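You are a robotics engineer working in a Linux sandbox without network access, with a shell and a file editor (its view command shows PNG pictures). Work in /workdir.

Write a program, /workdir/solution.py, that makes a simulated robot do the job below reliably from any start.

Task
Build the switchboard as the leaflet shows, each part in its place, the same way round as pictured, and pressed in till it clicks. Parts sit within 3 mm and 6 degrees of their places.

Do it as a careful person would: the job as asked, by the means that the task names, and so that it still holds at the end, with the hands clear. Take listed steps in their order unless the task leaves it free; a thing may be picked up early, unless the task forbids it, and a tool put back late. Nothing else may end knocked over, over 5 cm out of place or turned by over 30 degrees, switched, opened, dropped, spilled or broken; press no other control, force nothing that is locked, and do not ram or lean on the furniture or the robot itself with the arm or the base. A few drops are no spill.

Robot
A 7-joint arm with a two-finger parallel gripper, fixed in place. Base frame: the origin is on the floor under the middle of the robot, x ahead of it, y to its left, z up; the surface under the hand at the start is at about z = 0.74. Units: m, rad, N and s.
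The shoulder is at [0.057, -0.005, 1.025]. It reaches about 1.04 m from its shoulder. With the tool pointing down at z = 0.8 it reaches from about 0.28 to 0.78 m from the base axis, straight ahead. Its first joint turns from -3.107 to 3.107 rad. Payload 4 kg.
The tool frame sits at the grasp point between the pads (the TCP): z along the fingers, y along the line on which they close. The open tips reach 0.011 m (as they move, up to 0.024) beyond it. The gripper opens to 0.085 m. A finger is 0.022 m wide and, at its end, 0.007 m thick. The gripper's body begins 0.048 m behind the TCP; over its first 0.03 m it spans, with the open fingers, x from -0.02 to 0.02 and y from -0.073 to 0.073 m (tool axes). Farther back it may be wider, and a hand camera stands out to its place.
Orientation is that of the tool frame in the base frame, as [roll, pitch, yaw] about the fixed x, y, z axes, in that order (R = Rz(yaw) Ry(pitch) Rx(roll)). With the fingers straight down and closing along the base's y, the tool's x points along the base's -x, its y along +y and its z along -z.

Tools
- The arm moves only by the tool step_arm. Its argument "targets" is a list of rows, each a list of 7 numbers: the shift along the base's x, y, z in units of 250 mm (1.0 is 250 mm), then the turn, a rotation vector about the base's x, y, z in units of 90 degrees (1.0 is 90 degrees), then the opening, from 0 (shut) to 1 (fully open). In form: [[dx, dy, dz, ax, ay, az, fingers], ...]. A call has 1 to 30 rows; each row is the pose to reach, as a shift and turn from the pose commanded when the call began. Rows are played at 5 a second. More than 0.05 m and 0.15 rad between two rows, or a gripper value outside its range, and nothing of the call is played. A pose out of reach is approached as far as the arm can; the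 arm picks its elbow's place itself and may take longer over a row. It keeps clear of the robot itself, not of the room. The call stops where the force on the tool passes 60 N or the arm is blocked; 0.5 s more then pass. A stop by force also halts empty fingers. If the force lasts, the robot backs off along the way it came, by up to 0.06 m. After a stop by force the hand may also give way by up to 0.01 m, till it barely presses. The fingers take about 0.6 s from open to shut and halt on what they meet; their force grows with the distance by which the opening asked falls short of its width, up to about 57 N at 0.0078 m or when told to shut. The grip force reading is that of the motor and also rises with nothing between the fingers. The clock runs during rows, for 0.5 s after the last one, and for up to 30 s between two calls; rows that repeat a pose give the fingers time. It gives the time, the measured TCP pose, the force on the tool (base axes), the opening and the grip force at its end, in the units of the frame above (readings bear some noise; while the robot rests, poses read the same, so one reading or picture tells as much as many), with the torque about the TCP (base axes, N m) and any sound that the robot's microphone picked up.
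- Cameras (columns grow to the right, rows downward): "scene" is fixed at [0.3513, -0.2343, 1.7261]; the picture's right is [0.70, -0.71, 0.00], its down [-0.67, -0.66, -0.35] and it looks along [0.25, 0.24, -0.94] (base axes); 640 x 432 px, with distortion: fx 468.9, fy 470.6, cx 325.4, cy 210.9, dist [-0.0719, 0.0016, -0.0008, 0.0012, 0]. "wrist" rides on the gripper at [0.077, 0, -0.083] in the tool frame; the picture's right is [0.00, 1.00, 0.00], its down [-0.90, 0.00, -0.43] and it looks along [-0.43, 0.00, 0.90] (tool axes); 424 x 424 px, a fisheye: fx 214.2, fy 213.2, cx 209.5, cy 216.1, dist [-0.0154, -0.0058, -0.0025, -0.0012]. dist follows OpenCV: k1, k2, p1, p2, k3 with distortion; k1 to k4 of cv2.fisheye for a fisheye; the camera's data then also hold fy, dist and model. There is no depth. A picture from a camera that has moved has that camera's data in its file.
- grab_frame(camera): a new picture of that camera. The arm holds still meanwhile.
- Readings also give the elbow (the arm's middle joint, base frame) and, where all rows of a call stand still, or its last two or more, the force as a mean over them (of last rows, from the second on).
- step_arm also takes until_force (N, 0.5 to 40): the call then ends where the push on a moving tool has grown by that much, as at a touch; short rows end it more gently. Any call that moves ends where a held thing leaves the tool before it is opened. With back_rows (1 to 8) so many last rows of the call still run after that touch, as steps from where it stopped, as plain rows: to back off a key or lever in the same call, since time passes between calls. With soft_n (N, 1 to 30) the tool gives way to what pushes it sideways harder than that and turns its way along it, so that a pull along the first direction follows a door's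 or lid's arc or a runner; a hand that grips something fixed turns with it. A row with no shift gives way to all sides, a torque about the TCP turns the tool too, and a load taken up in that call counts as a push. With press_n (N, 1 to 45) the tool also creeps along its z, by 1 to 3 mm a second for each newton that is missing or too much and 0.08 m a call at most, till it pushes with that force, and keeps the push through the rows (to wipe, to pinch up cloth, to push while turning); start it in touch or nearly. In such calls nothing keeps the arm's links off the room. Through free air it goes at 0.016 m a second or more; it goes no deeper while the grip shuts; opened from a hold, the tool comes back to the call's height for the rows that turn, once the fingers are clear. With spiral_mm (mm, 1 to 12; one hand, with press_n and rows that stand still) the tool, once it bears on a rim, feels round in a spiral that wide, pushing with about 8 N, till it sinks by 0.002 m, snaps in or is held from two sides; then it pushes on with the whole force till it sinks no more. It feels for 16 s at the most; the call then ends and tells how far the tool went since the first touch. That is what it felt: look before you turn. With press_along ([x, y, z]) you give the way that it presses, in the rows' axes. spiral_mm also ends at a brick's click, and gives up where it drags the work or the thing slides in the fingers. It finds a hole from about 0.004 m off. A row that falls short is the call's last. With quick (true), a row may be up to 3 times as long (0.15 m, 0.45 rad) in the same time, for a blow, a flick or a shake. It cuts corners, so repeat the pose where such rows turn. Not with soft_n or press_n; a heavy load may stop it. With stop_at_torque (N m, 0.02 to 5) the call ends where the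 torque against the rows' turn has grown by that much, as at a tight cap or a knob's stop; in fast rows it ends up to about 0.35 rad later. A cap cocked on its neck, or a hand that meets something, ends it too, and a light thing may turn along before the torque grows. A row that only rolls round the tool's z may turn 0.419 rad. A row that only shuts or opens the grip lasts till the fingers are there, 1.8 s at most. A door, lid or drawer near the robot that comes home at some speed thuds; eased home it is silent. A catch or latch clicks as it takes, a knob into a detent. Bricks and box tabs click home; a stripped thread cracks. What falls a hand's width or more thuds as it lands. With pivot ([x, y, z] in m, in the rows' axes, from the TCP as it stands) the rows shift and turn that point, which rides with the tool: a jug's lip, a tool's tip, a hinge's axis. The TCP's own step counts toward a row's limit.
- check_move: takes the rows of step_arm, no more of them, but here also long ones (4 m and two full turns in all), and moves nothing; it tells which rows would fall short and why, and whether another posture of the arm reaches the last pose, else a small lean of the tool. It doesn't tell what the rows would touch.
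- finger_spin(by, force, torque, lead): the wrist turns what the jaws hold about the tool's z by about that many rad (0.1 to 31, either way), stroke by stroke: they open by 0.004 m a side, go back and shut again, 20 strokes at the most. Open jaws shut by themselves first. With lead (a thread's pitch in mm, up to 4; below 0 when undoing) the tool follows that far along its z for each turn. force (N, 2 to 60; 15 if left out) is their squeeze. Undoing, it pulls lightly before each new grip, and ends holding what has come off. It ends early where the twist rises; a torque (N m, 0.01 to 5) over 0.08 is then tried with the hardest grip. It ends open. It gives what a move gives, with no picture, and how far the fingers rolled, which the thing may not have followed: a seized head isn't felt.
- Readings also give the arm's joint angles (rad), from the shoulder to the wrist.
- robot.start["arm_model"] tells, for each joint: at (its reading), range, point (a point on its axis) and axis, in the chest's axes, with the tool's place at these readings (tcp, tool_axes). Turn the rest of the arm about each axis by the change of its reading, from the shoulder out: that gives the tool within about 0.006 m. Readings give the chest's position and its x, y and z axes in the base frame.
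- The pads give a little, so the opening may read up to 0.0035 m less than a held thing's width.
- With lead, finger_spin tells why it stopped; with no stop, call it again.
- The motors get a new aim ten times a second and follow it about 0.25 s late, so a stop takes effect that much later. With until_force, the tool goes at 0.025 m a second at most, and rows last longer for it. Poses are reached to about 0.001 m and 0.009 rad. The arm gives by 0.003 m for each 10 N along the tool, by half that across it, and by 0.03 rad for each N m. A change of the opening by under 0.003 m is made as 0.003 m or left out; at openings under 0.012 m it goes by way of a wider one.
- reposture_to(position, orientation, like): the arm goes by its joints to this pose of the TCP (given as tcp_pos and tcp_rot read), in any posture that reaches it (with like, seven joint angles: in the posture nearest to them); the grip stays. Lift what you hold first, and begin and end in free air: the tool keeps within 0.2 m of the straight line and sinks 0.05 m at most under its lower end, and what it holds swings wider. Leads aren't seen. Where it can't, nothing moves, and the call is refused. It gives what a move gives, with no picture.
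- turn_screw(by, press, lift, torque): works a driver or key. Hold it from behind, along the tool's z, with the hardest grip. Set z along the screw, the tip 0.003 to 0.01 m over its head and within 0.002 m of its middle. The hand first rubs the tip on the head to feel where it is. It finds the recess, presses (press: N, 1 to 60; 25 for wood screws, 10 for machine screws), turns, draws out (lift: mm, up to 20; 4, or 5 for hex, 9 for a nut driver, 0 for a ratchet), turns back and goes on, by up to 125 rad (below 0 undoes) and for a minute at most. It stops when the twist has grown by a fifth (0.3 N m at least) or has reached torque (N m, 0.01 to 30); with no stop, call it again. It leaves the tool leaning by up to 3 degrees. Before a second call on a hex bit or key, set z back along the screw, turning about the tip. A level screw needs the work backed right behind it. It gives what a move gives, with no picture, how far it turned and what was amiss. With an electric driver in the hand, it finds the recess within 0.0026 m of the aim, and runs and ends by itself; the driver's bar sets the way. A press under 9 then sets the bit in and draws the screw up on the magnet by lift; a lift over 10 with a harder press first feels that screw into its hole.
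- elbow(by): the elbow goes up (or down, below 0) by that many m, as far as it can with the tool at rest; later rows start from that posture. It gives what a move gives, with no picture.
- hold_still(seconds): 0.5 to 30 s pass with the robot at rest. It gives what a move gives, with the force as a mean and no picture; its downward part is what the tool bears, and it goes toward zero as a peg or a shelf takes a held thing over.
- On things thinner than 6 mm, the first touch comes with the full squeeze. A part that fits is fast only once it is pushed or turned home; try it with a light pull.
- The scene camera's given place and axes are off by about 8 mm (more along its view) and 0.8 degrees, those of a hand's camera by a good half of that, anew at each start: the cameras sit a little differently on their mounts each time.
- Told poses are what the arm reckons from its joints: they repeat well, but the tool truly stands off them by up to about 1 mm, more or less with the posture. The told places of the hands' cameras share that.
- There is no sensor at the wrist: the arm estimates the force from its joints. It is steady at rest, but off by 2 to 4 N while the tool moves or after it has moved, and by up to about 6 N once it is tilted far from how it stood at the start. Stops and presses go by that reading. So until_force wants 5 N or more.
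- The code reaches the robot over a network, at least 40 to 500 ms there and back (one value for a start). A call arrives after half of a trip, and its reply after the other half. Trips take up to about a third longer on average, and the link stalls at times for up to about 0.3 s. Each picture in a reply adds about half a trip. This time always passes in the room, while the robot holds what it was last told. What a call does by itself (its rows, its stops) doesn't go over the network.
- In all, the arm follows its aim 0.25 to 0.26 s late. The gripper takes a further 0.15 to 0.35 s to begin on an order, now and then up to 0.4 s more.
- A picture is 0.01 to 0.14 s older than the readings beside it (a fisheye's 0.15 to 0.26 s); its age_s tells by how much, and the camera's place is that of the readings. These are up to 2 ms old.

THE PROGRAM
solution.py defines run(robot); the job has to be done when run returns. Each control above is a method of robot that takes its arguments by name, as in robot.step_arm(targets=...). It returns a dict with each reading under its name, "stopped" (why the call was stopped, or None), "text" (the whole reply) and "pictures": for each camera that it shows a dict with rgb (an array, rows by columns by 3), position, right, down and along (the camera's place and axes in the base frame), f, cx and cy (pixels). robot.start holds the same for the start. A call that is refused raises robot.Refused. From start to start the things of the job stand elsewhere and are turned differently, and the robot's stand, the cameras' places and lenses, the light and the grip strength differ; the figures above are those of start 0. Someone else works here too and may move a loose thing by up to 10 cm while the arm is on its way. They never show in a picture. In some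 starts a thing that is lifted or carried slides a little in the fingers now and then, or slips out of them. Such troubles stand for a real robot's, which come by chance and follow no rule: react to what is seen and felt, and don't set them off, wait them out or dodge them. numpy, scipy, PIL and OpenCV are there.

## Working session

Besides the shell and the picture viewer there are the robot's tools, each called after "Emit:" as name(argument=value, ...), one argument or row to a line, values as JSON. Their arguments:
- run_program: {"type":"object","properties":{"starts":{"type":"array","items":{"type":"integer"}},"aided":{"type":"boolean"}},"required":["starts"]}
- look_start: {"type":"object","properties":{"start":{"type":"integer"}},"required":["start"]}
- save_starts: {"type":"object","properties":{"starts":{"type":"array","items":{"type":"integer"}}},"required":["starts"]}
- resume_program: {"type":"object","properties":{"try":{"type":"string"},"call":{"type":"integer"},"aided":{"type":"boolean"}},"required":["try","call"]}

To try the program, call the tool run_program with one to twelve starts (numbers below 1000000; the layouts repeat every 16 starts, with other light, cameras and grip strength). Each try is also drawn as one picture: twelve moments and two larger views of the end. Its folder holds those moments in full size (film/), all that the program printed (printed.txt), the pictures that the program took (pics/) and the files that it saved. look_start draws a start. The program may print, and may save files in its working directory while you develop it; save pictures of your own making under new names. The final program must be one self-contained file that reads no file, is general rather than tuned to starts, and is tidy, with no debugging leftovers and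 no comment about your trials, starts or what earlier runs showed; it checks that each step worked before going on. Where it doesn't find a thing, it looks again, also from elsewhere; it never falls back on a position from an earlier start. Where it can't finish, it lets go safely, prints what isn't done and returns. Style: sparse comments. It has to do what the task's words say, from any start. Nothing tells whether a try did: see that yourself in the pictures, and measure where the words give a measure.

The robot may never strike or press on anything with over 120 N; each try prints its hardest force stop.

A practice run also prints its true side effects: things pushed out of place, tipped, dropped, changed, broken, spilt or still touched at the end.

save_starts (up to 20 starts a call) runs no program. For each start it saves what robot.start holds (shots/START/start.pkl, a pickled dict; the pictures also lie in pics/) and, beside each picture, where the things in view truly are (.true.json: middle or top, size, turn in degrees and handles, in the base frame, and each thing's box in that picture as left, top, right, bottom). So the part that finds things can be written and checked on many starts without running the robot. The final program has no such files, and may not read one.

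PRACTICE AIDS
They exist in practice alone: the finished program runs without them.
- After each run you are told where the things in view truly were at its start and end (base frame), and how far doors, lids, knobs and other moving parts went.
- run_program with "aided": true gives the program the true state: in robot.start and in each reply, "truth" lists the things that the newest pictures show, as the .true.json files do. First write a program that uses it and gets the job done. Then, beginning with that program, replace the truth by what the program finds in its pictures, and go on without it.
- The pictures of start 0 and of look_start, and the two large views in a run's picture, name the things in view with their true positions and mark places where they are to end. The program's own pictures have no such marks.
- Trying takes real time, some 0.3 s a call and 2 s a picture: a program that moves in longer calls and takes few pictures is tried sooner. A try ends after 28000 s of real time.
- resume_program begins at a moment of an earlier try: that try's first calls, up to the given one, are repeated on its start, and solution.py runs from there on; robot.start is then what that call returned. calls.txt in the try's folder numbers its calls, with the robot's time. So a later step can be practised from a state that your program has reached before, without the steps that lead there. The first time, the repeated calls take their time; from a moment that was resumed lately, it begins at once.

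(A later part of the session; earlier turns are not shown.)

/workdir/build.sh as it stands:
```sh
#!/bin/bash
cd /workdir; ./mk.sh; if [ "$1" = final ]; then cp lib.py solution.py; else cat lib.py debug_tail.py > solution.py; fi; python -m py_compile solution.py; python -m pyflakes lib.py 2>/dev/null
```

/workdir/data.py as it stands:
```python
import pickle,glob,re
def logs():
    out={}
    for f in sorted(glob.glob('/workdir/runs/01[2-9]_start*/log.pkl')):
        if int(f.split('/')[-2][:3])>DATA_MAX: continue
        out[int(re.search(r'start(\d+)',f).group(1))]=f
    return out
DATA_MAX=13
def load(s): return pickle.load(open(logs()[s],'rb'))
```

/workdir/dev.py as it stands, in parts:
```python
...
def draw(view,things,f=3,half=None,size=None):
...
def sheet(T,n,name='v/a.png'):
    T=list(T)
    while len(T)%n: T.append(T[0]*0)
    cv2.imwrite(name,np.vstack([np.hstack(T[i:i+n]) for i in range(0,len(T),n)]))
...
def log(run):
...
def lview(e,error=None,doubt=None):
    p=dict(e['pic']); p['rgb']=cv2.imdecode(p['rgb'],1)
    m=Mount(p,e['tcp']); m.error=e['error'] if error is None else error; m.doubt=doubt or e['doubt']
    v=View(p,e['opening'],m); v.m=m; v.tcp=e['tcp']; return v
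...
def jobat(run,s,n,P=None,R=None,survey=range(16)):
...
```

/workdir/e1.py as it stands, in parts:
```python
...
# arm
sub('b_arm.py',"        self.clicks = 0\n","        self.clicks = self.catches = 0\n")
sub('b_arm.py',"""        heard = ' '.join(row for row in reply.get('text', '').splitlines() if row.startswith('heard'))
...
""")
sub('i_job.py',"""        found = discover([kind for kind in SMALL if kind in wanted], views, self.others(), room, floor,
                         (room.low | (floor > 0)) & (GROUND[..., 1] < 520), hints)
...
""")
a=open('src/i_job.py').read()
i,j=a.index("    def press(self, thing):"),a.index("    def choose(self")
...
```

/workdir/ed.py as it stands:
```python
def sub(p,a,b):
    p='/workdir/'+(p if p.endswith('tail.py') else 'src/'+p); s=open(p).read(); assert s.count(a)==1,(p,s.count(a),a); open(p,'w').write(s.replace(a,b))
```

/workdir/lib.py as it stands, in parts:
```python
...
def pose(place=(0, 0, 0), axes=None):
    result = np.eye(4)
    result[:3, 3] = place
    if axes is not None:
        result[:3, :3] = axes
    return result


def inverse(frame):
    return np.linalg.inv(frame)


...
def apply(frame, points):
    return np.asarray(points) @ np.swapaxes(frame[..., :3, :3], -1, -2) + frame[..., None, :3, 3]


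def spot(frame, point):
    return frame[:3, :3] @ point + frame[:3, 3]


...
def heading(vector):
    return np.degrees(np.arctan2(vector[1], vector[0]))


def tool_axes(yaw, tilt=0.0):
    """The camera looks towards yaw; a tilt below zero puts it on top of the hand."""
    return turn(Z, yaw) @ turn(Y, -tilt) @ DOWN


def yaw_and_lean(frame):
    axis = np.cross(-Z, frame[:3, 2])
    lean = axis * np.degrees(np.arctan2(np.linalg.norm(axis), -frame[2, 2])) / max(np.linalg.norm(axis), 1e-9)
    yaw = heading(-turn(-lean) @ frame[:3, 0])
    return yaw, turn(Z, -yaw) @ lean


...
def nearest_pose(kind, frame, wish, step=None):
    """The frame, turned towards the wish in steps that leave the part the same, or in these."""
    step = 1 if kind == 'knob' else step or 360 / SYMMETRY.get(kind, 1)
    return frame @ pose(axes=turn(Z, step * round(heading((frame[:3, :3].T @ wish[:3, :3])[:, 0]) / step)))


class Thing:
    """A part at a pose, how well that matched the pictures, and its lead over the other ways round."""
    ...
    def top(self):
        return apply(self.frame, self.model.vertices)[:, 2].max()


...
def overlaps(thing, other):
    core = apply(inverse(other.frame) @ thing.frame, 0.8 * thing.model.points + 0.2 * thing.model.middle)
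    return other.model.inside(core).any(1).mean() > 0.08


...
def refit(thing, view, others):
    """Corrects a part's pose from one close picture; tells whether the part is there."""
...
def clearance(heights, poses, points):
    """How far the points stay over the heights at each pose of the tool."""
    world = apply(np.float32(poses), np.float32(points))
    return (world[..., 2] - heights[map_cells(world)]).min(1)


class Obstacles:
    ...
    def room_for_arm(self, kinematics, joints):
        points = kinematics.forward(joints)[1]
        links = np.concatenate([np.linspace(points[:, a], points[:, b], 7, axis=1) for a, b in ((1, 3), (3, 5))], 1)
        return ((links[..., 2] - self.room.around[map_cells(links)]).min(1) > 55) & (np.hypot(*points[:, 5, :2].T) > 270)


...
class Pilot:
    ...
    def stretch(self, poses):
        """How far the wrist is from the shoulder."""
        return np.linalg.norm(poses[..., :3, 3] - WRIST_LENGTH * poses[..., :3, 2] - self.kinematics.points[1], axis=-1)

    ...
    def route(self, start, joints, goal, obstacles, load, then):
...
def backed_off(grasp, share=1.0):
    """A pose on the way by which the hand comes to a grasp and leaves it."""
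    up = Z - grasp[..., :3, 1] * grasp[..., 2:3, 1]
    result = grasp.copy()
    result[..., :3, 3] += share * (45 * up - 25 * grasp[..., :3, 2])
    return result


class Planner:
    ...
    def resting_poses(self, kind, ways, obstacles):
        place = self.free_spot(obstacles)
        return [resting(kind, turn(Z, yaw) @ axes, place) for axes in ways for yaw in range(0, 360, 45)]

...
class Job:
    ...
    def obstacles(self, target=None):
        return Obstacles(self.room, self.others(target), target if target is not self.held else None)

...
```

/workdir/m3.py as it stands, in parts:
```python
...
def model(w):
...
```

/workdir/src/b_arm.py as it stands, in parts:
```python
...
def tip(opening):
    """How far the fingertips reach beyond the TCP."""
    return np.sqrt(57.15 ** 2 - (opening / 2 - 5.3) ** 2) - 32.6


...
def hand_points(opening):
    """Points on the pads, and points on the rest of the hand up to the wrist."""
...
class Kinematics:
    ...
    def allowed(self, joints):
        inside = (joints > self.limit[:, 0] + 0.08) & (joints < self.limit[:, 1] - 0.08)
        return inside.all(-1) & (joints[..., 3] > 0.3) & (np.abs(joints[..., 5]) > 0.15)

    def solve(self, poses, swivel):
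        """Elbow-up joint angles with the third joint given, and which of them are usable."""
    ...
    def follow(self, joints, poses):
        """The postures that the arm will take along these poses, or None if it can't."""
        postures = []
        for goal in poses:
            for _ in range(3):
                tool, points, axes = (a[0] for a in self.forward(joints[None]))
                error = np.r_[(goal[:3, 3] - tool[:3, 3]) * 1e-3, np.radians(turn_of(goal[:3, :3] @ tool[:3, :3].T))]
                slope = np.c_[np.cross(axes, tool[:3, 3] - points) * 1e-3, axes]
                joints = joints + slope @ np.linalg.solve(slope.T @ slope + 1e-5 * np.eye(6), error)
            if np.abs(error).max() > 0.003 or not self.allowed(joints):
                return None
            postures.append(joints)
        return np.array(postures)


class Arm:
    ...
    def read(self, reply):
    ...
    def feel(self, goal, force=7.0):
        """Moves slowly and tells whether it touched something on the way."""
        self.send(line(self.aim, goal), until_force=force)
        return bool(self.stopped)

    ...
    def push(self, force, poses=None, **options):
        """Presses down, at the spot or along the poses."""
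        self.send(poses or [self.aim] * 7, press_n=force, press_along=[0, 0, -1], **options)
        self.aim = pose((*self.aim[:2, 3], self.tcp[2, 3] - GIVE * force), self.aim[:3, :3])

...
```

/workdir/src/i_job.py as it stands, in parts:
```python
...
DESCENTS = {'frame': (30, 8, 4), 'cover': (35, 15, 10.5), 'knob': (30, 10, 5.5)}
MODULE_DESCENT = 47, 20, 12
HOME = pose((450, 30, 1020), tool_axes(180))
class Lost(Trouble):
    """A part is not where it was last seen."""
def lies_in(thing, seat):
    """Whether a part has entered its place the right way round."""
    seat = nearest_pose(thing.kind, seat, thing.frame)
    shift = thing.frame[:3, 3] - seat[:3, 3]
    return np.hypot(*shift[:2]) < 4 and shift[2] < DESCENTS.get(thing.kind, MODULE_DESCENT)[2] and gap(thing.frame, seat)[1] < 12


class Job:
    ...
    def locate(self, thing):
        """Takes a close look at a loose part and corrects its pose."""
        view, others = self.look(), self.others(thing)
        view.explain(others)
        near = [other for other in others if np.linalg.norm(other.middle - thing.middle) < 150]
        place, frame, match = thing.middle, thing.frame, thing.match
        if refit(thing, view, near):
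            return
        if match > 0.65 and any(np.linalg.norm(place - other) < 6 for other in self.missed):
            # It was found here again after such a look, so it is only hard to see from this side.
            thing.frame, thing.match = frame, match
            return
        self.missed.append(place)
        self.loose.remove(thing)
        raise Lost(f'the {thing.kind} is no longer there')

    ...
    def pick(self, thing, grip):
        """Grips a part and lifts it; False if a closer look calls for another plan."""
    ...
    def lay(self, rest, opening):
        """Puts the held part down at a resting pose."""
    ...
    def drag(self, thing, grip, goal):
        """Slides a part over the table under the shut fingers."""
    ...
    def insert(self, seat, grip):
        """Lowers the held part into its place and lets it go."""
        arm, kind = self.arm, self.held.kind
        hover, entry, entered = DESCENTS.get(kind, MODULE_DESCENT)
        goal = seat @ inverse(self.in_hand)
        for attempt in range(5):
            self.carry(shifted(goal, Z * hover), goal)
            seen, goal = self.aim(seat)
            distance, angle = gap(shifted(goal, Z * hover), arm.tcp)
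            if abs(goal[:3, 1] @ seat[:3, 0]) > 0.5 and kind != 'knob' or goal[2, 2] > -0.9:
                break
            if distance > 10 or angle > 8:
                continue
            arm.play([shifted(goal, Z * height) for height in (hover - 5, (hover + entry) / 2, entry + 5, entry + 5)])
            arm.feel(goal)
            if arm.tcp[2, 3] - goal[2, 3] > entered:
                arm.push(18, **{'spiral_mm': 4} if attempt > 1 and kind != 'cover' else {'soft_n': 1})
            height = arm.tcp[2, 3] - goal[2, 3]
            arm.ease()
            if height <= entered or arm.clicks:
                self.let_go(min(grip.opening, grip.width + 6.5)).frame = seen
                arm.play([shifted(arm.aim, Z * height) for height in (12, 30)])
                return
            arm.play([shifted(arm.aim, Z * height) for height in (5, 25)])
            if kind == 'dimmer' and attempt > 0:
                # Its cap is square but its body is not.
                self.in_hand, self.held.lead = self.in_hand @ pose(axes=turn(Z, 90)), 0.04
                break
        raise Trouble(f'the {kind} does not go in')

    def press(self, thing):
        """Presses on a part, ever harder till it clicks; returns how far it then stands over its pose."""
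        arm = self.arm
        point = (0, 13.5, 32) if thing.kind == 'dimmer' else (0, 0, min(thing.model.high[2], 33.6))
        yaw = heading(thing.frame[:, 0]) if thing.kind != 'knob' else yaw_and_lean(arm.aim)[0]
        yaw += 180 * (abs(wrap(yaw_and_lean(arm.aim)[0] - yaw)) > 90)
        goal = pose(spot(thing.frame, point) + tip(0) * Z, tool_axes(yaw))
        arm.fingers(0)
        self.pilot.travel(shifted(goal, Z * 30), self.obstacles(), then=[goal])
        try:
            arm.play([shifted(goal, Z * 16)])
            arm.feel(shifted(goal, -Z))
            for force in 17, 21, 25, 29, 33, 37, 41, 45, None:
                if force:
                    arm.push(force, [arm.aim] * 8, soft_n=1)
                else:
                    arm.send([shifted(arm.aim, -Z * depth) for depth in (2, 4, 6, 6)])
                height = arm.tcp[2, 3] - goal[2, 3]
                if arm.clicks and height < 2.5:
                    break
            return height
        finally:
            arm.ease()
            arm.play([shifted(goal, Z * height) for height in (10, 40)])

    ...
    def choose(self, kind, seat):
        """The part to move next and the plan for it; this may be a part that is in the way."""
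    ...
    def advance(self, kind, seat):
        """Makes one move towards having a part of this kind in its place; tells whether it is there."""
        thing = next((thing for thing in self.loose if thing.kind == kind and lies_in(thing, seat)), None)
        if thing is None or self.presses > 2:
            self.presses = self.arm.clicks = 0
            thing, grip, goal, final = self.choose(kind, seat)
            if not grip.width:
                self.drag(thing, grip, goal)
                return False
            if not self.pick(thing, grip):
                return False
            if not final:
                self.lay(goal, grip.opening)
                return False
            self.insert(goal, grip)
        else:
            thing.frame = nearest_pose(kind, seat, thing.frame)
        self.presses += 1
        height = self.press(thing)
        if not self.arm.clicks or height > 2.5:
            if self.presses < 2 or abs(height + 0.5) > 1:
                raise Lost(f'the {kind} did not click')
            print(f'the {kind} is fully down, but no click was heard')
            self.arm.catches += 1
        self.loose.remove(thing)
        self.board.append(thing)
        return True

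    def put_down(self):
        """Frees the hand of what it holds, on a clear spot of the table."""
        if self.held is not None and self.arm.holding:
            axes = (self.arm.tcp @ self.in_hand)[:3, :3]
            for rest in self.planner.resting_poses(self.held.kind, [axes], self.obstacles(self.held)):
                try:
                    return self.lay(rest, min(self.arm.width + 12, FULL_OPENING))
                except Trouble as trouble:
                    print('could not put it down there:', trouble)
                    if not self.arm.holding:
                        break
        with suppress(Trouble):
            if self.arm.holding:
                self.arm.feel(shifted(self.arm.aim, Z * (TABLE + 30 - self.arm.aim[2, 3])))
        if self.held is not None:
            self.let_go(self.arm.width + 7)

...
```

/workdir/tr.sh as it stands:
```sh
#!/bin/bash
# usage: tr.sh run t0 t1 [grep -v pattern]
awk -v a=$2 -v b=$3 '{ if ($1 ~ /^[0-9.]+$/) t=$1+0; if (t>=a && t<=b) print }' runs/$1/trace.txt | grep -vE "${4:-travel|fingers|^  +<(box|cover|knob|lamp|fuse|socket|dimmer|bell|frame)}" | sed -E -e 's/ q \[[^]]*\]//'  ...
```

```bash
cd /workdir; cat > t_nw.py <<'E'
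from dev import *
import sys,collections,lib
run,s,n=sys.argv[1],int(sys.argv[2]),int(sys.argv[3]); P,R=log(run)
job=jobat(run,s,n,P,R); arm=job.arm; t=job.loose[-1]; job.held=t; job.in_hand=inverse(P[n]['tcp'])@t.frame
arm.width=float(sys.argv[4]); top=backed_off(P[n]['tcp']); J=arm.kinematics.follow(arm.joints,[backed_off(P[n]['tcp'],s) for s in (.3,.6,1)]); print('joints',arm.joints,J if J is None else J[-1])
arm.joints=J[-1] if J is not None else arm.joints; arm.aim=arm.tcp=top
ob=job.obstacles(t); load=apply(job.in_hand,t.model.points[::3])
C=collections.Counter()
def w(o,name,ok):
    f=getattr(o,name)
    def g(*a): r=f(*a); C[name,ok(r)]+=1; return r
    setattr(o,name,g)
w(ob,'room_to_pass',bool); w(ob,'room_for_arm',lambda r:bool(r.all())); w(arm.kinematics,'follow',lambda r:r is not None); w(job.pilot,'way_up',lambda r:r is not None)
def R_(name,*a): C.clear(); r=job.pilot.route(*a); print(name,r is not None,dict(C))
rests=job.planner.resting_poses(t.kind,[t.frame[:3,:3]],ob)
for rest in rests[:3]:
    goal=rest@inverse(job.in_hand); R_('direct',top,arm.joints,backed_off(goal),ob,load,[goal])
    place = 470, np.clip(goal[1, 3] / 2, ob.room.right + 330, 200), 1010
    hub = pose(place, tool_axes(np.clip((yaw_and_lean(goal)[0] - heading(goal[:2, 3])) % 360, 50, 310) + heading(place)))
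    j,u=arm.kinematics.solve(hub[None],0.0); R_(' hub',hub,j[0],backed_off(goal),ob,load,[goal])
for yaw in yaw_and_lean(top)[0],180: R_('lift',top,arm.joints,pose(place,tool_axes(yaw)),ob,load,())
print('arm ok at start',ob.room_for_arm(arm.kinematics,arm.joints[None]),job.pilot.stretch(top))
pts=np.vstack([*hand_points(round(arm.width)),load]); print(clearance(ob.close,top[None],pts),clearance(ob.wide,top[None],pts))
E
python t_nw.py 025_start38 38 20 44.4; python t_nw.py 025_start46 46 90 34;  ./tr.sh 025_start47 260 370 "travel|fingers|^  +<(box|cover|knob|lamp|fuse|socket|dimmer|bell|frame)" | head -30
```

```text
joints [-0.57  1.43 -0.63  0.46  0.09  1.63  2.07] None
direct True {('way_up', True): 14, ('room_to_pass', True): 13, ('follow', True): 1, ('room_for_arm', True): 1}
 hub True {('way_up', True): 6, ('room_to_pass', True): 6, ('follow', True): 1, ('room_for_arm', True): 1}
direct True {('way_up', True): 14, ('room_to_pass', True): 13, ('follow', True): 1, ('room_for_arm', True): 1}
 hub True {('way_up', True): 6, ('room_to_pass', True): 6, ('follow', True): 1, ('room_for_arm', True): 1}
direct True {('way_up', True): 14, ('room_to_pass', True): 13, ('follow', True): 1, ('room_for_arm', True): 1}
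 hub False {('way_up', True): 6, ('room_to_pass', True): 31, ('follow', False): 26}
lift False {('room_to_pass', True): 31, ('way_up', True): 6, ('follow', False): 26}
lift False {('room_to_pass', True): 31, ('way_up', True): 6, ('follow', False): 26}
arm ok at start [ True] 722.7543564345597
[65.5] [65.5]
joints [ 0.41  1.25 -0.17  0.74 -0.12  0.7   0.42] [ 0.39  1.13 -0.17  0.78 -0.12  0.77  0.41]
direct False {('way_up', True): 14, ('room_to_pass', True): 38, ('follow', False): 26, ('room_to_pass', False): 2}
 hub False {('way_up', True): 6, ('room_to_pass', True): 31, ('follow', False): 26}
direct True {('way_up', True): 14, ('room_to_pass', True): 13, ('follow', True): 1, ('room_for_arm', True): 1}
 hub True {('way_up', True): 6, ('room_to_pass', True): 6, ('follow', True): 1, ('room_for_arm', True): 1}
direct True {('way_up', True): 14, ('room_to_pass', True): 13, ('follow', True): 1, ('room_for_arm', True): 1}
 hub True {('way_up', True): 6, ('room_to_pass', True): 6, ('follow', True): 1, ('room_for_arm', True): 1}
lift True {('room_to_pass', True): 6, ('way_up', True): 6, ('follow', True): 1, ('room_for_arm', True): 1}
lift True {('room_to_pass', True): 6, ('way_up', True): 6, ('follow', True): 1, ('room_for_arm', True): 1}
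arm ok at start [ True] 685.2664950688624
[66.56] [66.56]
 269.7 feel [422.2,214.3,779.9 y90 l0,40] -> False tcp [422.6,214.1,779.5 y90 l1,40] F [0, 2, 2] w 44.5 clicks 0 
 272.7 choose switch [611.5,257,765.4 y-90] -> <switch [422, 202, 757.5] yaw 90 m 0.69> <grip y w44.3 o58.3 c0.0> [611.5,257,765.4 y-90] True 
 272.7 pick <switch [422, 202, 757.5] yaw 90 m 0.69> <grip y w44.3 o58.3 c0.0>
 280.5 refit -> True <switch [423, 201.2, 757.5] yaw 90 m 0.80> pic 40 TRUE d [-1, 0.8, 0.5] yaw 90 tilt 0 lead 0.15 
 284.6 feel [423,201.2,783 y-90] -> False tcp [422.9,201.6,783.2 y-90] F [-1, 1, 1] w 57.9 clicks 0 
 284.6 refit -> True <switch [423.6, 200.2, 757.5] yaw 89 m 0.70> pic 41 TRUE d [-1.6, 1.8, 0.5] yaw 90 tilt 0 lead 0.15 
 288.4 insert [611.5,257,765.4 y-90] <grip y w44.3 o58.3 c0.0>
 296 refit_held [611.4,257.1,855.7 y90] -> True <switch [611.3, 257.4, 830.6] yaw -90 m 0.69> pic 42 TRUE d [-0.3, -0.4, -0.6] yaw -90 tilt 0 lead 0.15 
 296 aim [611.5,257,765.4 y-90] -> [611.5,257,765.4 y-90] [611.5,256.6,808 y90] hand <switch [611.3, 257.4, 830.6] yaw -90 m 0.69> tcp [611.4,257.1,855.7 y90] 
 299.9 feel [611.5,256.6,808 y90] -> True tcp [610.5,257,819.3 y90] F [-1, 1, -1] w 44.5 clicks 0 TOUCH 
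 303.6 press <switch [611.5, 257, 782.9] yaw -90 m 0.69>
 309.5 feel [611.4,257,822.3 y90] -> True tcp [612.9,256.5,835.4 y90] F [-2, 1, 3] w 0 clicks 0 TOUCH 
 311.8 push 17 tcp [612.8,256.4,834.3 y90 l-0,1] F [0, 1, 17] w 0 clicks 0 
 314 push 21 tcp [612.7,256.3,834.1 y90] F [0, 1, 20] w 0 clicks 0 
 316.3 push 25 tcp [612.6,256.2,834 y90 l-1,0] F [0, 2, 24] w 0 clicks 0 
 318.6 push 29 tcp [612.8,256,833.9 y90] F [1, 1, 28] w 0 clicks 0 
 320.9 push 33 tcp [612.7,256.1,833.9 y90] F [-1, 0, 33] w 0 clicks 0 
 323.1 push 37 tcp [612.8,256.1,833.8 y89] F [-2, 2, 37] w 0 clicks 0 
 325.4 push 41 tcp [612.8,256,833.8 y90] F [-1, 1, 41] w 0 clicks 0 
 327.7 push 45 tcp [612.7,256,833.7 y90] F [-1, 1, 45] w 0 clicks 0 
 331.9 put_down 
 331.9 search 
```

```bash
cd /workdir; ./tr.sh 025_start47 370 440 "travel|fingers|^  +<(box|cover|knob|lamp|fuse|socket|dimmer|bell)" | head -30; python - <<'E'
from dev import *
P,R=log('025_start47')
for n in range(42,62):
    U=[u for u in P[n]['truth'] or [] if 'switch m' in u['name'] and u['centre'][2]>0.775]
    if n in(42,43,58,59,60): print(n,U)
T=[draw(lview(P[n]),[],2) for n in (58,59)]
sheet([t[200:700,150:700] for t in T],2)
E
```

```text
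 381.2 take_stock 
 <frame [575.3, 200.8, 781.4] yaw -90 m 0.73> TRUE d [-0.3, -0.8, -0.4] yaw -90 tilt 0
 <switch [785.9, -230.1, 750.6] up[1, 0, 0.07] yaw 108 m 0.90> TRUE d [0.1, 0.1, 0.4] yaw 108 tilt 85
 <switch [849.5, 307.3, 750.6] up[1, 0, 0.07] yaw -102 m 0.89> TRUE d [-0.5, -0.3, 0.4] yaw -102 tilt 85
 <switch [690.1, 301, 750.6] up[1, 0, 0.07] yaw -106 m 0.87> TRUE d [-0.1, 0, 0.4] yaw -106 tilt 85
 <switch [689.6, -278.8, 750.6] up[1, 0, 0.07] yaw 140 m 0.87> TRUE d [-0.6, -0.2, 0.4] yaw 139 tilt 85
 <switch [610.8, 256.8, 789.4] up[0, 0.05, 1] yaw -90 m 0.70> TRUE d [-0.8, -0.8, -1.4] yaw -90 tilt 3 
 381.2 press <switch [611.5, 257, 782.9] yaw -90 m 0.70>
 399.7 feel [611.4,257,822.3 y-90] -> True tcp [612.5,257.2,828 y-90] F [0, 1, 4] w 0 clicks 0 TOUCH 
 401.9 push 17 tcp [613.8,257.9,826.7 y-90] F [0, 0, 16] w 0 clicks 0 
 404.2 ## heard: snap
 404.2 push 21 tcp [613.1,257.5,822 y-90] F [-1, 1, 16] w 0 clicks 1 
 406.6 fasten 
 406.6 choose switch [611.4,234.5,765.4 y-90] -> <switch [689.6, -278.8, 750.6] up[1, 0, 0.07] yaw 140 m 0.87> <grip y w44.3 o58.3 c0.0> [434.3,191.7,749.3 y-45 l10,0] False 
 406.6 pick <switch [689.6, -278.8, 750.6] up[1, 0, 0.07] yaw 140 m 0.87> <grip y w44.3 o58.3 c0.0>
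 415.4 refit -> True <switch [690, -277.9, 750.6] up[1, 0, 0.07] yaw 139 m 0.82> pic 58 TRUE d [-1, -1.1, 0.4] yaw 139 tilt 85 lead 0.15 
 419.4 feel [693.2,-280.8,767.8 y139 l0,14] -> False tcp [693.1,-280.7,767 y139 l0,14] F [-1, 2, 0] w 58.4 clicks 0 
 419.4 refit -> True <switch [689.3, -277.8, 750.6] up[1, 0, 0.07] yaw 139 m 0.81> pic 59 TRUE d [-0.3, -1.2, 0.4] yaw 139 tilt 85 lead 0.15 
 423.3 lay [434.3,191.7,749.3 y-45 l10,0] 58.3
 434.6 feel [419,206.9,767 y-45 l0,14] -> False tcp [419.1,207,768.1 y-45 l-0,14] F [0, 1, 6] w 44.5 clicks 0 
 437.8 choose switch [611.4,234.5,765.4 y-90] -> <switch [422, 204, 750.6] up[1, 0, 0.07] yaw -45 m 0.81> <grip y w44.3 o58.3 c0.6> [422,204,740 y135] False 
 437.8 pick <switch [422, 204, 750.6] up[1, 0, 0.07] yaw -45 m 0.81> <grip y w44.3 o58.3 c0.6>
42 [{'name': 'light switch module', 'centre': [0.611, 0.257, 0.83], 'size': [0.022, 0.044, 0.035], 'yaw': -90.0, 'tilt': 0, 'foot_top_z': [0.813, 0.848]}]
43 [{'name': 'light switch module', 'centre': [0.61, 0.256, 0.788], 'size': [0.022, 0.044, 0.035], 'yaw': -90.0, 'tilt': 3, 'foot_top_z': [0.769, 0.807]}]
58 [{'name': 'light switch module', 'centre': [0.611, 0.257, 0.783], 'size': [0.022, 0.044, 0.035], 'yaw': -90.0, 'tilt': 0, 'foot_top_z': [0.765, 0.8]}]
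59 [{'name': 'light switch module', 'centre': [0.611, 0.257, 0.783], 'size': [0.022, 0.044, 0.035], 'yaw': -90.0, 'tilt': 0, 'foot_top_z': [0.765, 0.8]}]
60 [{'name': 'light switch module', 'centre': [0.611, 0.257, 0.783], 'size': [0.022, 0.044, 0.035], 'yaw': -90.0, 'tilt': 0, 'foot_top_z': [0.765, 0.8]}]
```

View /workdir/v/a.png

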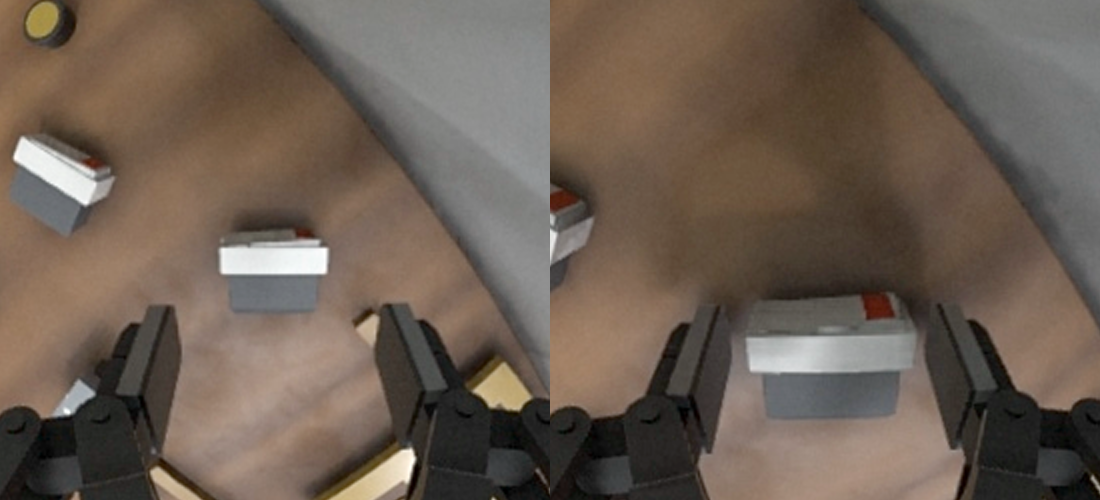

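```bash
cd /workdir; ./tr.sh 025_start25 1055 1300 "travel|fingers|push|^  +<(box|cover|switch|lamp|fuse|socket|dimmer|bell|frame)" | cut -c1-190 | head -40
```

```text
1056.1 refit -> True <knob [633.7, -291.9, 747.5] yaw -32 m 0.78> pic 83 TRUE d [-0.7, -0.1, -0.5] yaw 23 tilt 0 lead 0.00 
1059.9 feel [633.7,-291.9,768.2 y-92] -> False tcp [633,-292,767.3 y-92] F [-3, 0, 2] w 38.2 clicks 0 
1059.9 refit -> True <knob [634, -292.7, 747.5] yaw -32 m 0.74> pic 84 TRUE d [-1, 0.7, -0.5] yaw 23 tilt 0 lead 0.00 
1062.8 ## stopped stopped in row 4: the held thing left the tool; the commanded pose is now the measured one
1062.8 put_down 
1064.2 search 
1112.3 take_stock 
 <knob [590.6, -352.9, 747.5] up[0, 0, -1] yaw 132 m 0.64> TRUE d [-1.6, 4.9, 4.5] yaw -74 tilt 85 
1112.3 choose !! Lost the knob is out of reach
1112.3 put_down 
1112.3 search 
1165 take_stock 
 <knob [588.6, -348.5, 752.1] up[-1, 0, 0] yaw 2 m 0.74> TRUE d [0.4, 0.5, -0.1] yaw -74 tilt 85 
1165 choose knob [610.3,155.3,797.8 y-90] -> <knob [588.6, -348.5, 752.1] up[-1, 0, 0] yaw 2 m 0.74> <grip z w16 o25 c4.3 skew> [378.5,275.7,752.1 y2 l-10,0] False 
1165 pick <knob [588.6, -348.5, 752.1] up[-1, 0, 0] yaw 2 m 0.74> <grip z w16 o25 c4.3 skew>
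1175.9 refit -> True <knob [588.9, -352.9, 752.1] up[-1, 0, 0] yaw 0 m 0.87> pic 115 TRUE d [0.1, 4.9, -0.1] yaw -74 tilt 85 lead 0.00 
1175.9 choose knob [610.3,155.3,797.8 y-90] -> <knob [588.9, -352.9, 752.1] up[-1, 0, 0] yaw 0 m 0.87> <grip z w16 o25 c5.8 skew> [378.5,276,752.1 y0 l-10,0] False 
1175.9 pick <knob [588.9, -352.9, 752.1] up[-1, 0, 0] yaw 0 m 0.87> <grip z w16 o25 c5.8 skew>
1179.8 refit -> True <knob [588.4, -349.4, 752.1] up[-1, 0, 0] yaw -2 m 0.70> pic 116 TRUE d [0.6, 1.4, -0.1] yaw -74 tilt 85 lead 0.00 
1183.4 feel [589.2,-330.5,768.7 y-93 l0,-35] -> False tcp [588.6,-330.9,768 y-92 l0,-35] F [0, 0, 3] w 25.2 clicks 0 
1183.4 refit -> True <knob [588.2, -350.5, 752.1] up[-1, 0, 0] yaw -5 m 0.66> pic 117 TRUE d [0.8, 2.5, -0.1] yaw -74 tilt 85 lead 0.00 
1186.5 lay [378.5,276,752.1 y0 l-10,0] 25
1194.5 feel [385.9,294.8,767.4 y-90 l-0,-35] -> False tcp [386.4,295.3,768.4 y-90 l-0,-35] F [0, 1, 4] w 15.1 clicks 0 
1197.3 choose knob [610.3,155.3,797.8 y-90] -> <knob [386, 276, 752.1] up[-1, 0, 0] yaw 0 m 0.66> <grip y w24 o38 c0.2> [391.3,270.7,752.1 y135 l-10,0] False 
1197.3 pick <knob [386, 276, 752.1] up[-1, 0, 0] yaw 0 m 0.66> <grip y w24 o38 c0.2>
1205.8 refit -> True <knob [383.5, 278.7, 752.1] up[-1, 0, 0] yaw -1 m 0.70> pic 118 TRUE d [1.5, 0.3, -0.1] yaw -78 tilt 85 lead 0.00 
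1209.7 feel [384,278.7,772.2 y179] -> False tcp [383.6,278.8,771.9 y180] F [-2, 1, 1] w 38.2 clicks 0 
1209.7 refit -> True <knob [382.7, 277.8, 752.1] up[-1, 0, 0] yaw -1 m 0.77> pic 119 TRUE d [2.3, 1.2, -0.1] yaw -78 tilt 85 lead 0.00 
1213 lay [391.3,270.7,752.1 y135 l-10,0] 38.0
1221.7 feel [386,276.1,771 y-45] -> False tcp [385.7,275.6,772.1 y-45] F [-1, 1, 3] w 24.1 clicks 0 
1224.5 choose knob [610.3,155.3,797.8 y-90] -> <knob [386, 276, 752.1] up[-1, 0, 0] yaw 135 m 0.77> <grip y w24 o38 c1.9> [386,276,740 y0] False 
1224.5 pick <knob [386, 276, 752.1] up[-1, 0, 0] yaw 135 m 0.77> <grip y w24 o38 c1.9>
1236.8 refit -> True <knob [384.9, 276.7, 752.1] up[-1, 0, 0] yaw 136 m 0.69> pic 120 TRUE d [1.1, -0.7, -0.1] yaw 57 tilt 85 lead 0.00 
1240.4 feel [369.9,291.1,766.6 y136 l0,50] -> False tcp [370,290.5,766.7 y136 l0,50] F [-2, 3, 0] w 38.5 clicks 0 
1240.4 refit -> True <knob [384.7, 275.7, 752.1] up[-1, 0, 0] yaw 135 m 0.74> pic 121 TRUE d [1.3, 0.3, -0.1] yaw 57 tilt 85 lead 0.00 
1243.4 lay [386,276,740 y0] 38.0
1256.7 feel [371.1,275.9,767 y0 l0,-40] -> True tcp [370.4,275.4,769.9 y0 l0,-40] F [-3, 3, 0] w 24.1 clicks 0 stopped in row 2: the force on the tool changed by as much a 
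1259.4 choose knob [610.3,155.3,797.8 y-90] -> <knob [386, 276, 747.5] yaw 0 m 0.74> <grip y w24 o38 c0.2> [610.3,155.3,797.8 y120] True 
1259.4 pick <knob [386, 276, 747.5] yaw 0 m 0.74> <grip y w24 o38 c0.2>
1262.8 refit -> True <knob [386.2, 275.7, 747.5] yaw -0 m 0.86> pic 122 TRUE d [-0.2, 0.3, -0.5] yaw -21 tilt 0 lead 0.00 
```

```bash
cd /workdir; cat > e2.py <<'E'
from ed import sub
sub('i_job.py',"""        point = (0, 13.5, 32) if thing.kind == 'dimmer' else (0, 0, min(thing.model.high[2], 33.6))
""","""        top = 33.6 if thing.kind in ('switch', 'bell push') else thing.model.high[2]
""")
sub('i_job.py',"spot(thing.frame, point) + tip(0) * Z","spot(thing.frame, [0, 0, top + tip(0)])")
sub('i_job.py',"Presses on a part, ever harder till it clicks; returns how far it then stands over its pose.","Presses on the middle of a part, ever harder; tells whether it has clicked and gone down.")
sub('i_job.py',"""                height = arm.tcp[2, 3] - goal[2, 3]
                if arm.clicks and height < 2.5:
                    break
            return height
""","""                if arm.clicks and arm.tcp[2, 3] < goal[2, 3] + 2.5:
                    return True
            return False
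""")
sub('i_job.py',"MODULE_DESCENT = 47, 20, 12","MODULE_DESCENT = 47, 20, 9.5")
sub('i_job.py',"""            arm.feel(goal)
            if arm.tcp[2, 3] - goal[2, 3] > entered:
                arm.push(18, **""","""            if arm.feel(goal) and arm.tcp[2, 3] > goal[2, 3] + entered / 2:
                arm.push(18 + 3 * attempt, **""")
a=open('src/i_job.py').read()
i,j=a.index("        thing = next((thing for thing in self.loose if thing.kind == kind and lies_in"),a.index("    def put_down(self")
a=a[:i]+'''        thing = next((thing for thing in self.loose if thing.kind == kind and lies_in(thing, seat)), None)
        if self.presses > 2 or not (thing or self.arm.clicks):
            self.presses = self.arm.clicks = 0
            thing, grip, goal, final = self.choose(kind, seat)
            if not grip.width:
                self.drag(thing, grip, goal)
                return False
            if not self.pick(thing, grip):
                return False
            if not final:
                self.lay(goal, grip.opening)
                return False
            self.insert(goal, grip)
        placed = Thing(kind, nearest_pose(kind, seat, thing.frame) if thing else seat)
        self.presses += 1
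        if not self.press(placed):
            raise Lost(f'the {kind} did not click')
        self.loose = [other for other in self.loose if other is not thing and not overlaps(other, placed)]
        self.board.append(placed)
        return True

'''+a[j:]
open('src/i_job.py','w').write(a)
sub('b_arm.py',"""        postures = []
        for goal in poses:""","""        postures, grace = [], 4 * (joints[3] < 0.45 or not self.allowed(joints))
        for goal in poses:""")
sub('b_arm.py',"> 0.003 or not self.allowed(joints):","> 0.003 or len(postures) >= grace and not self.allowed(joints):")
sub('i_job.py',"""        if refit(thing, view, near):
            return
""","""        if refit(thing, view, near) and max(match, thing.match) > 0.52:
            return
""")
E
python e2.py && ./build.sh
```

```text
(no output)
```

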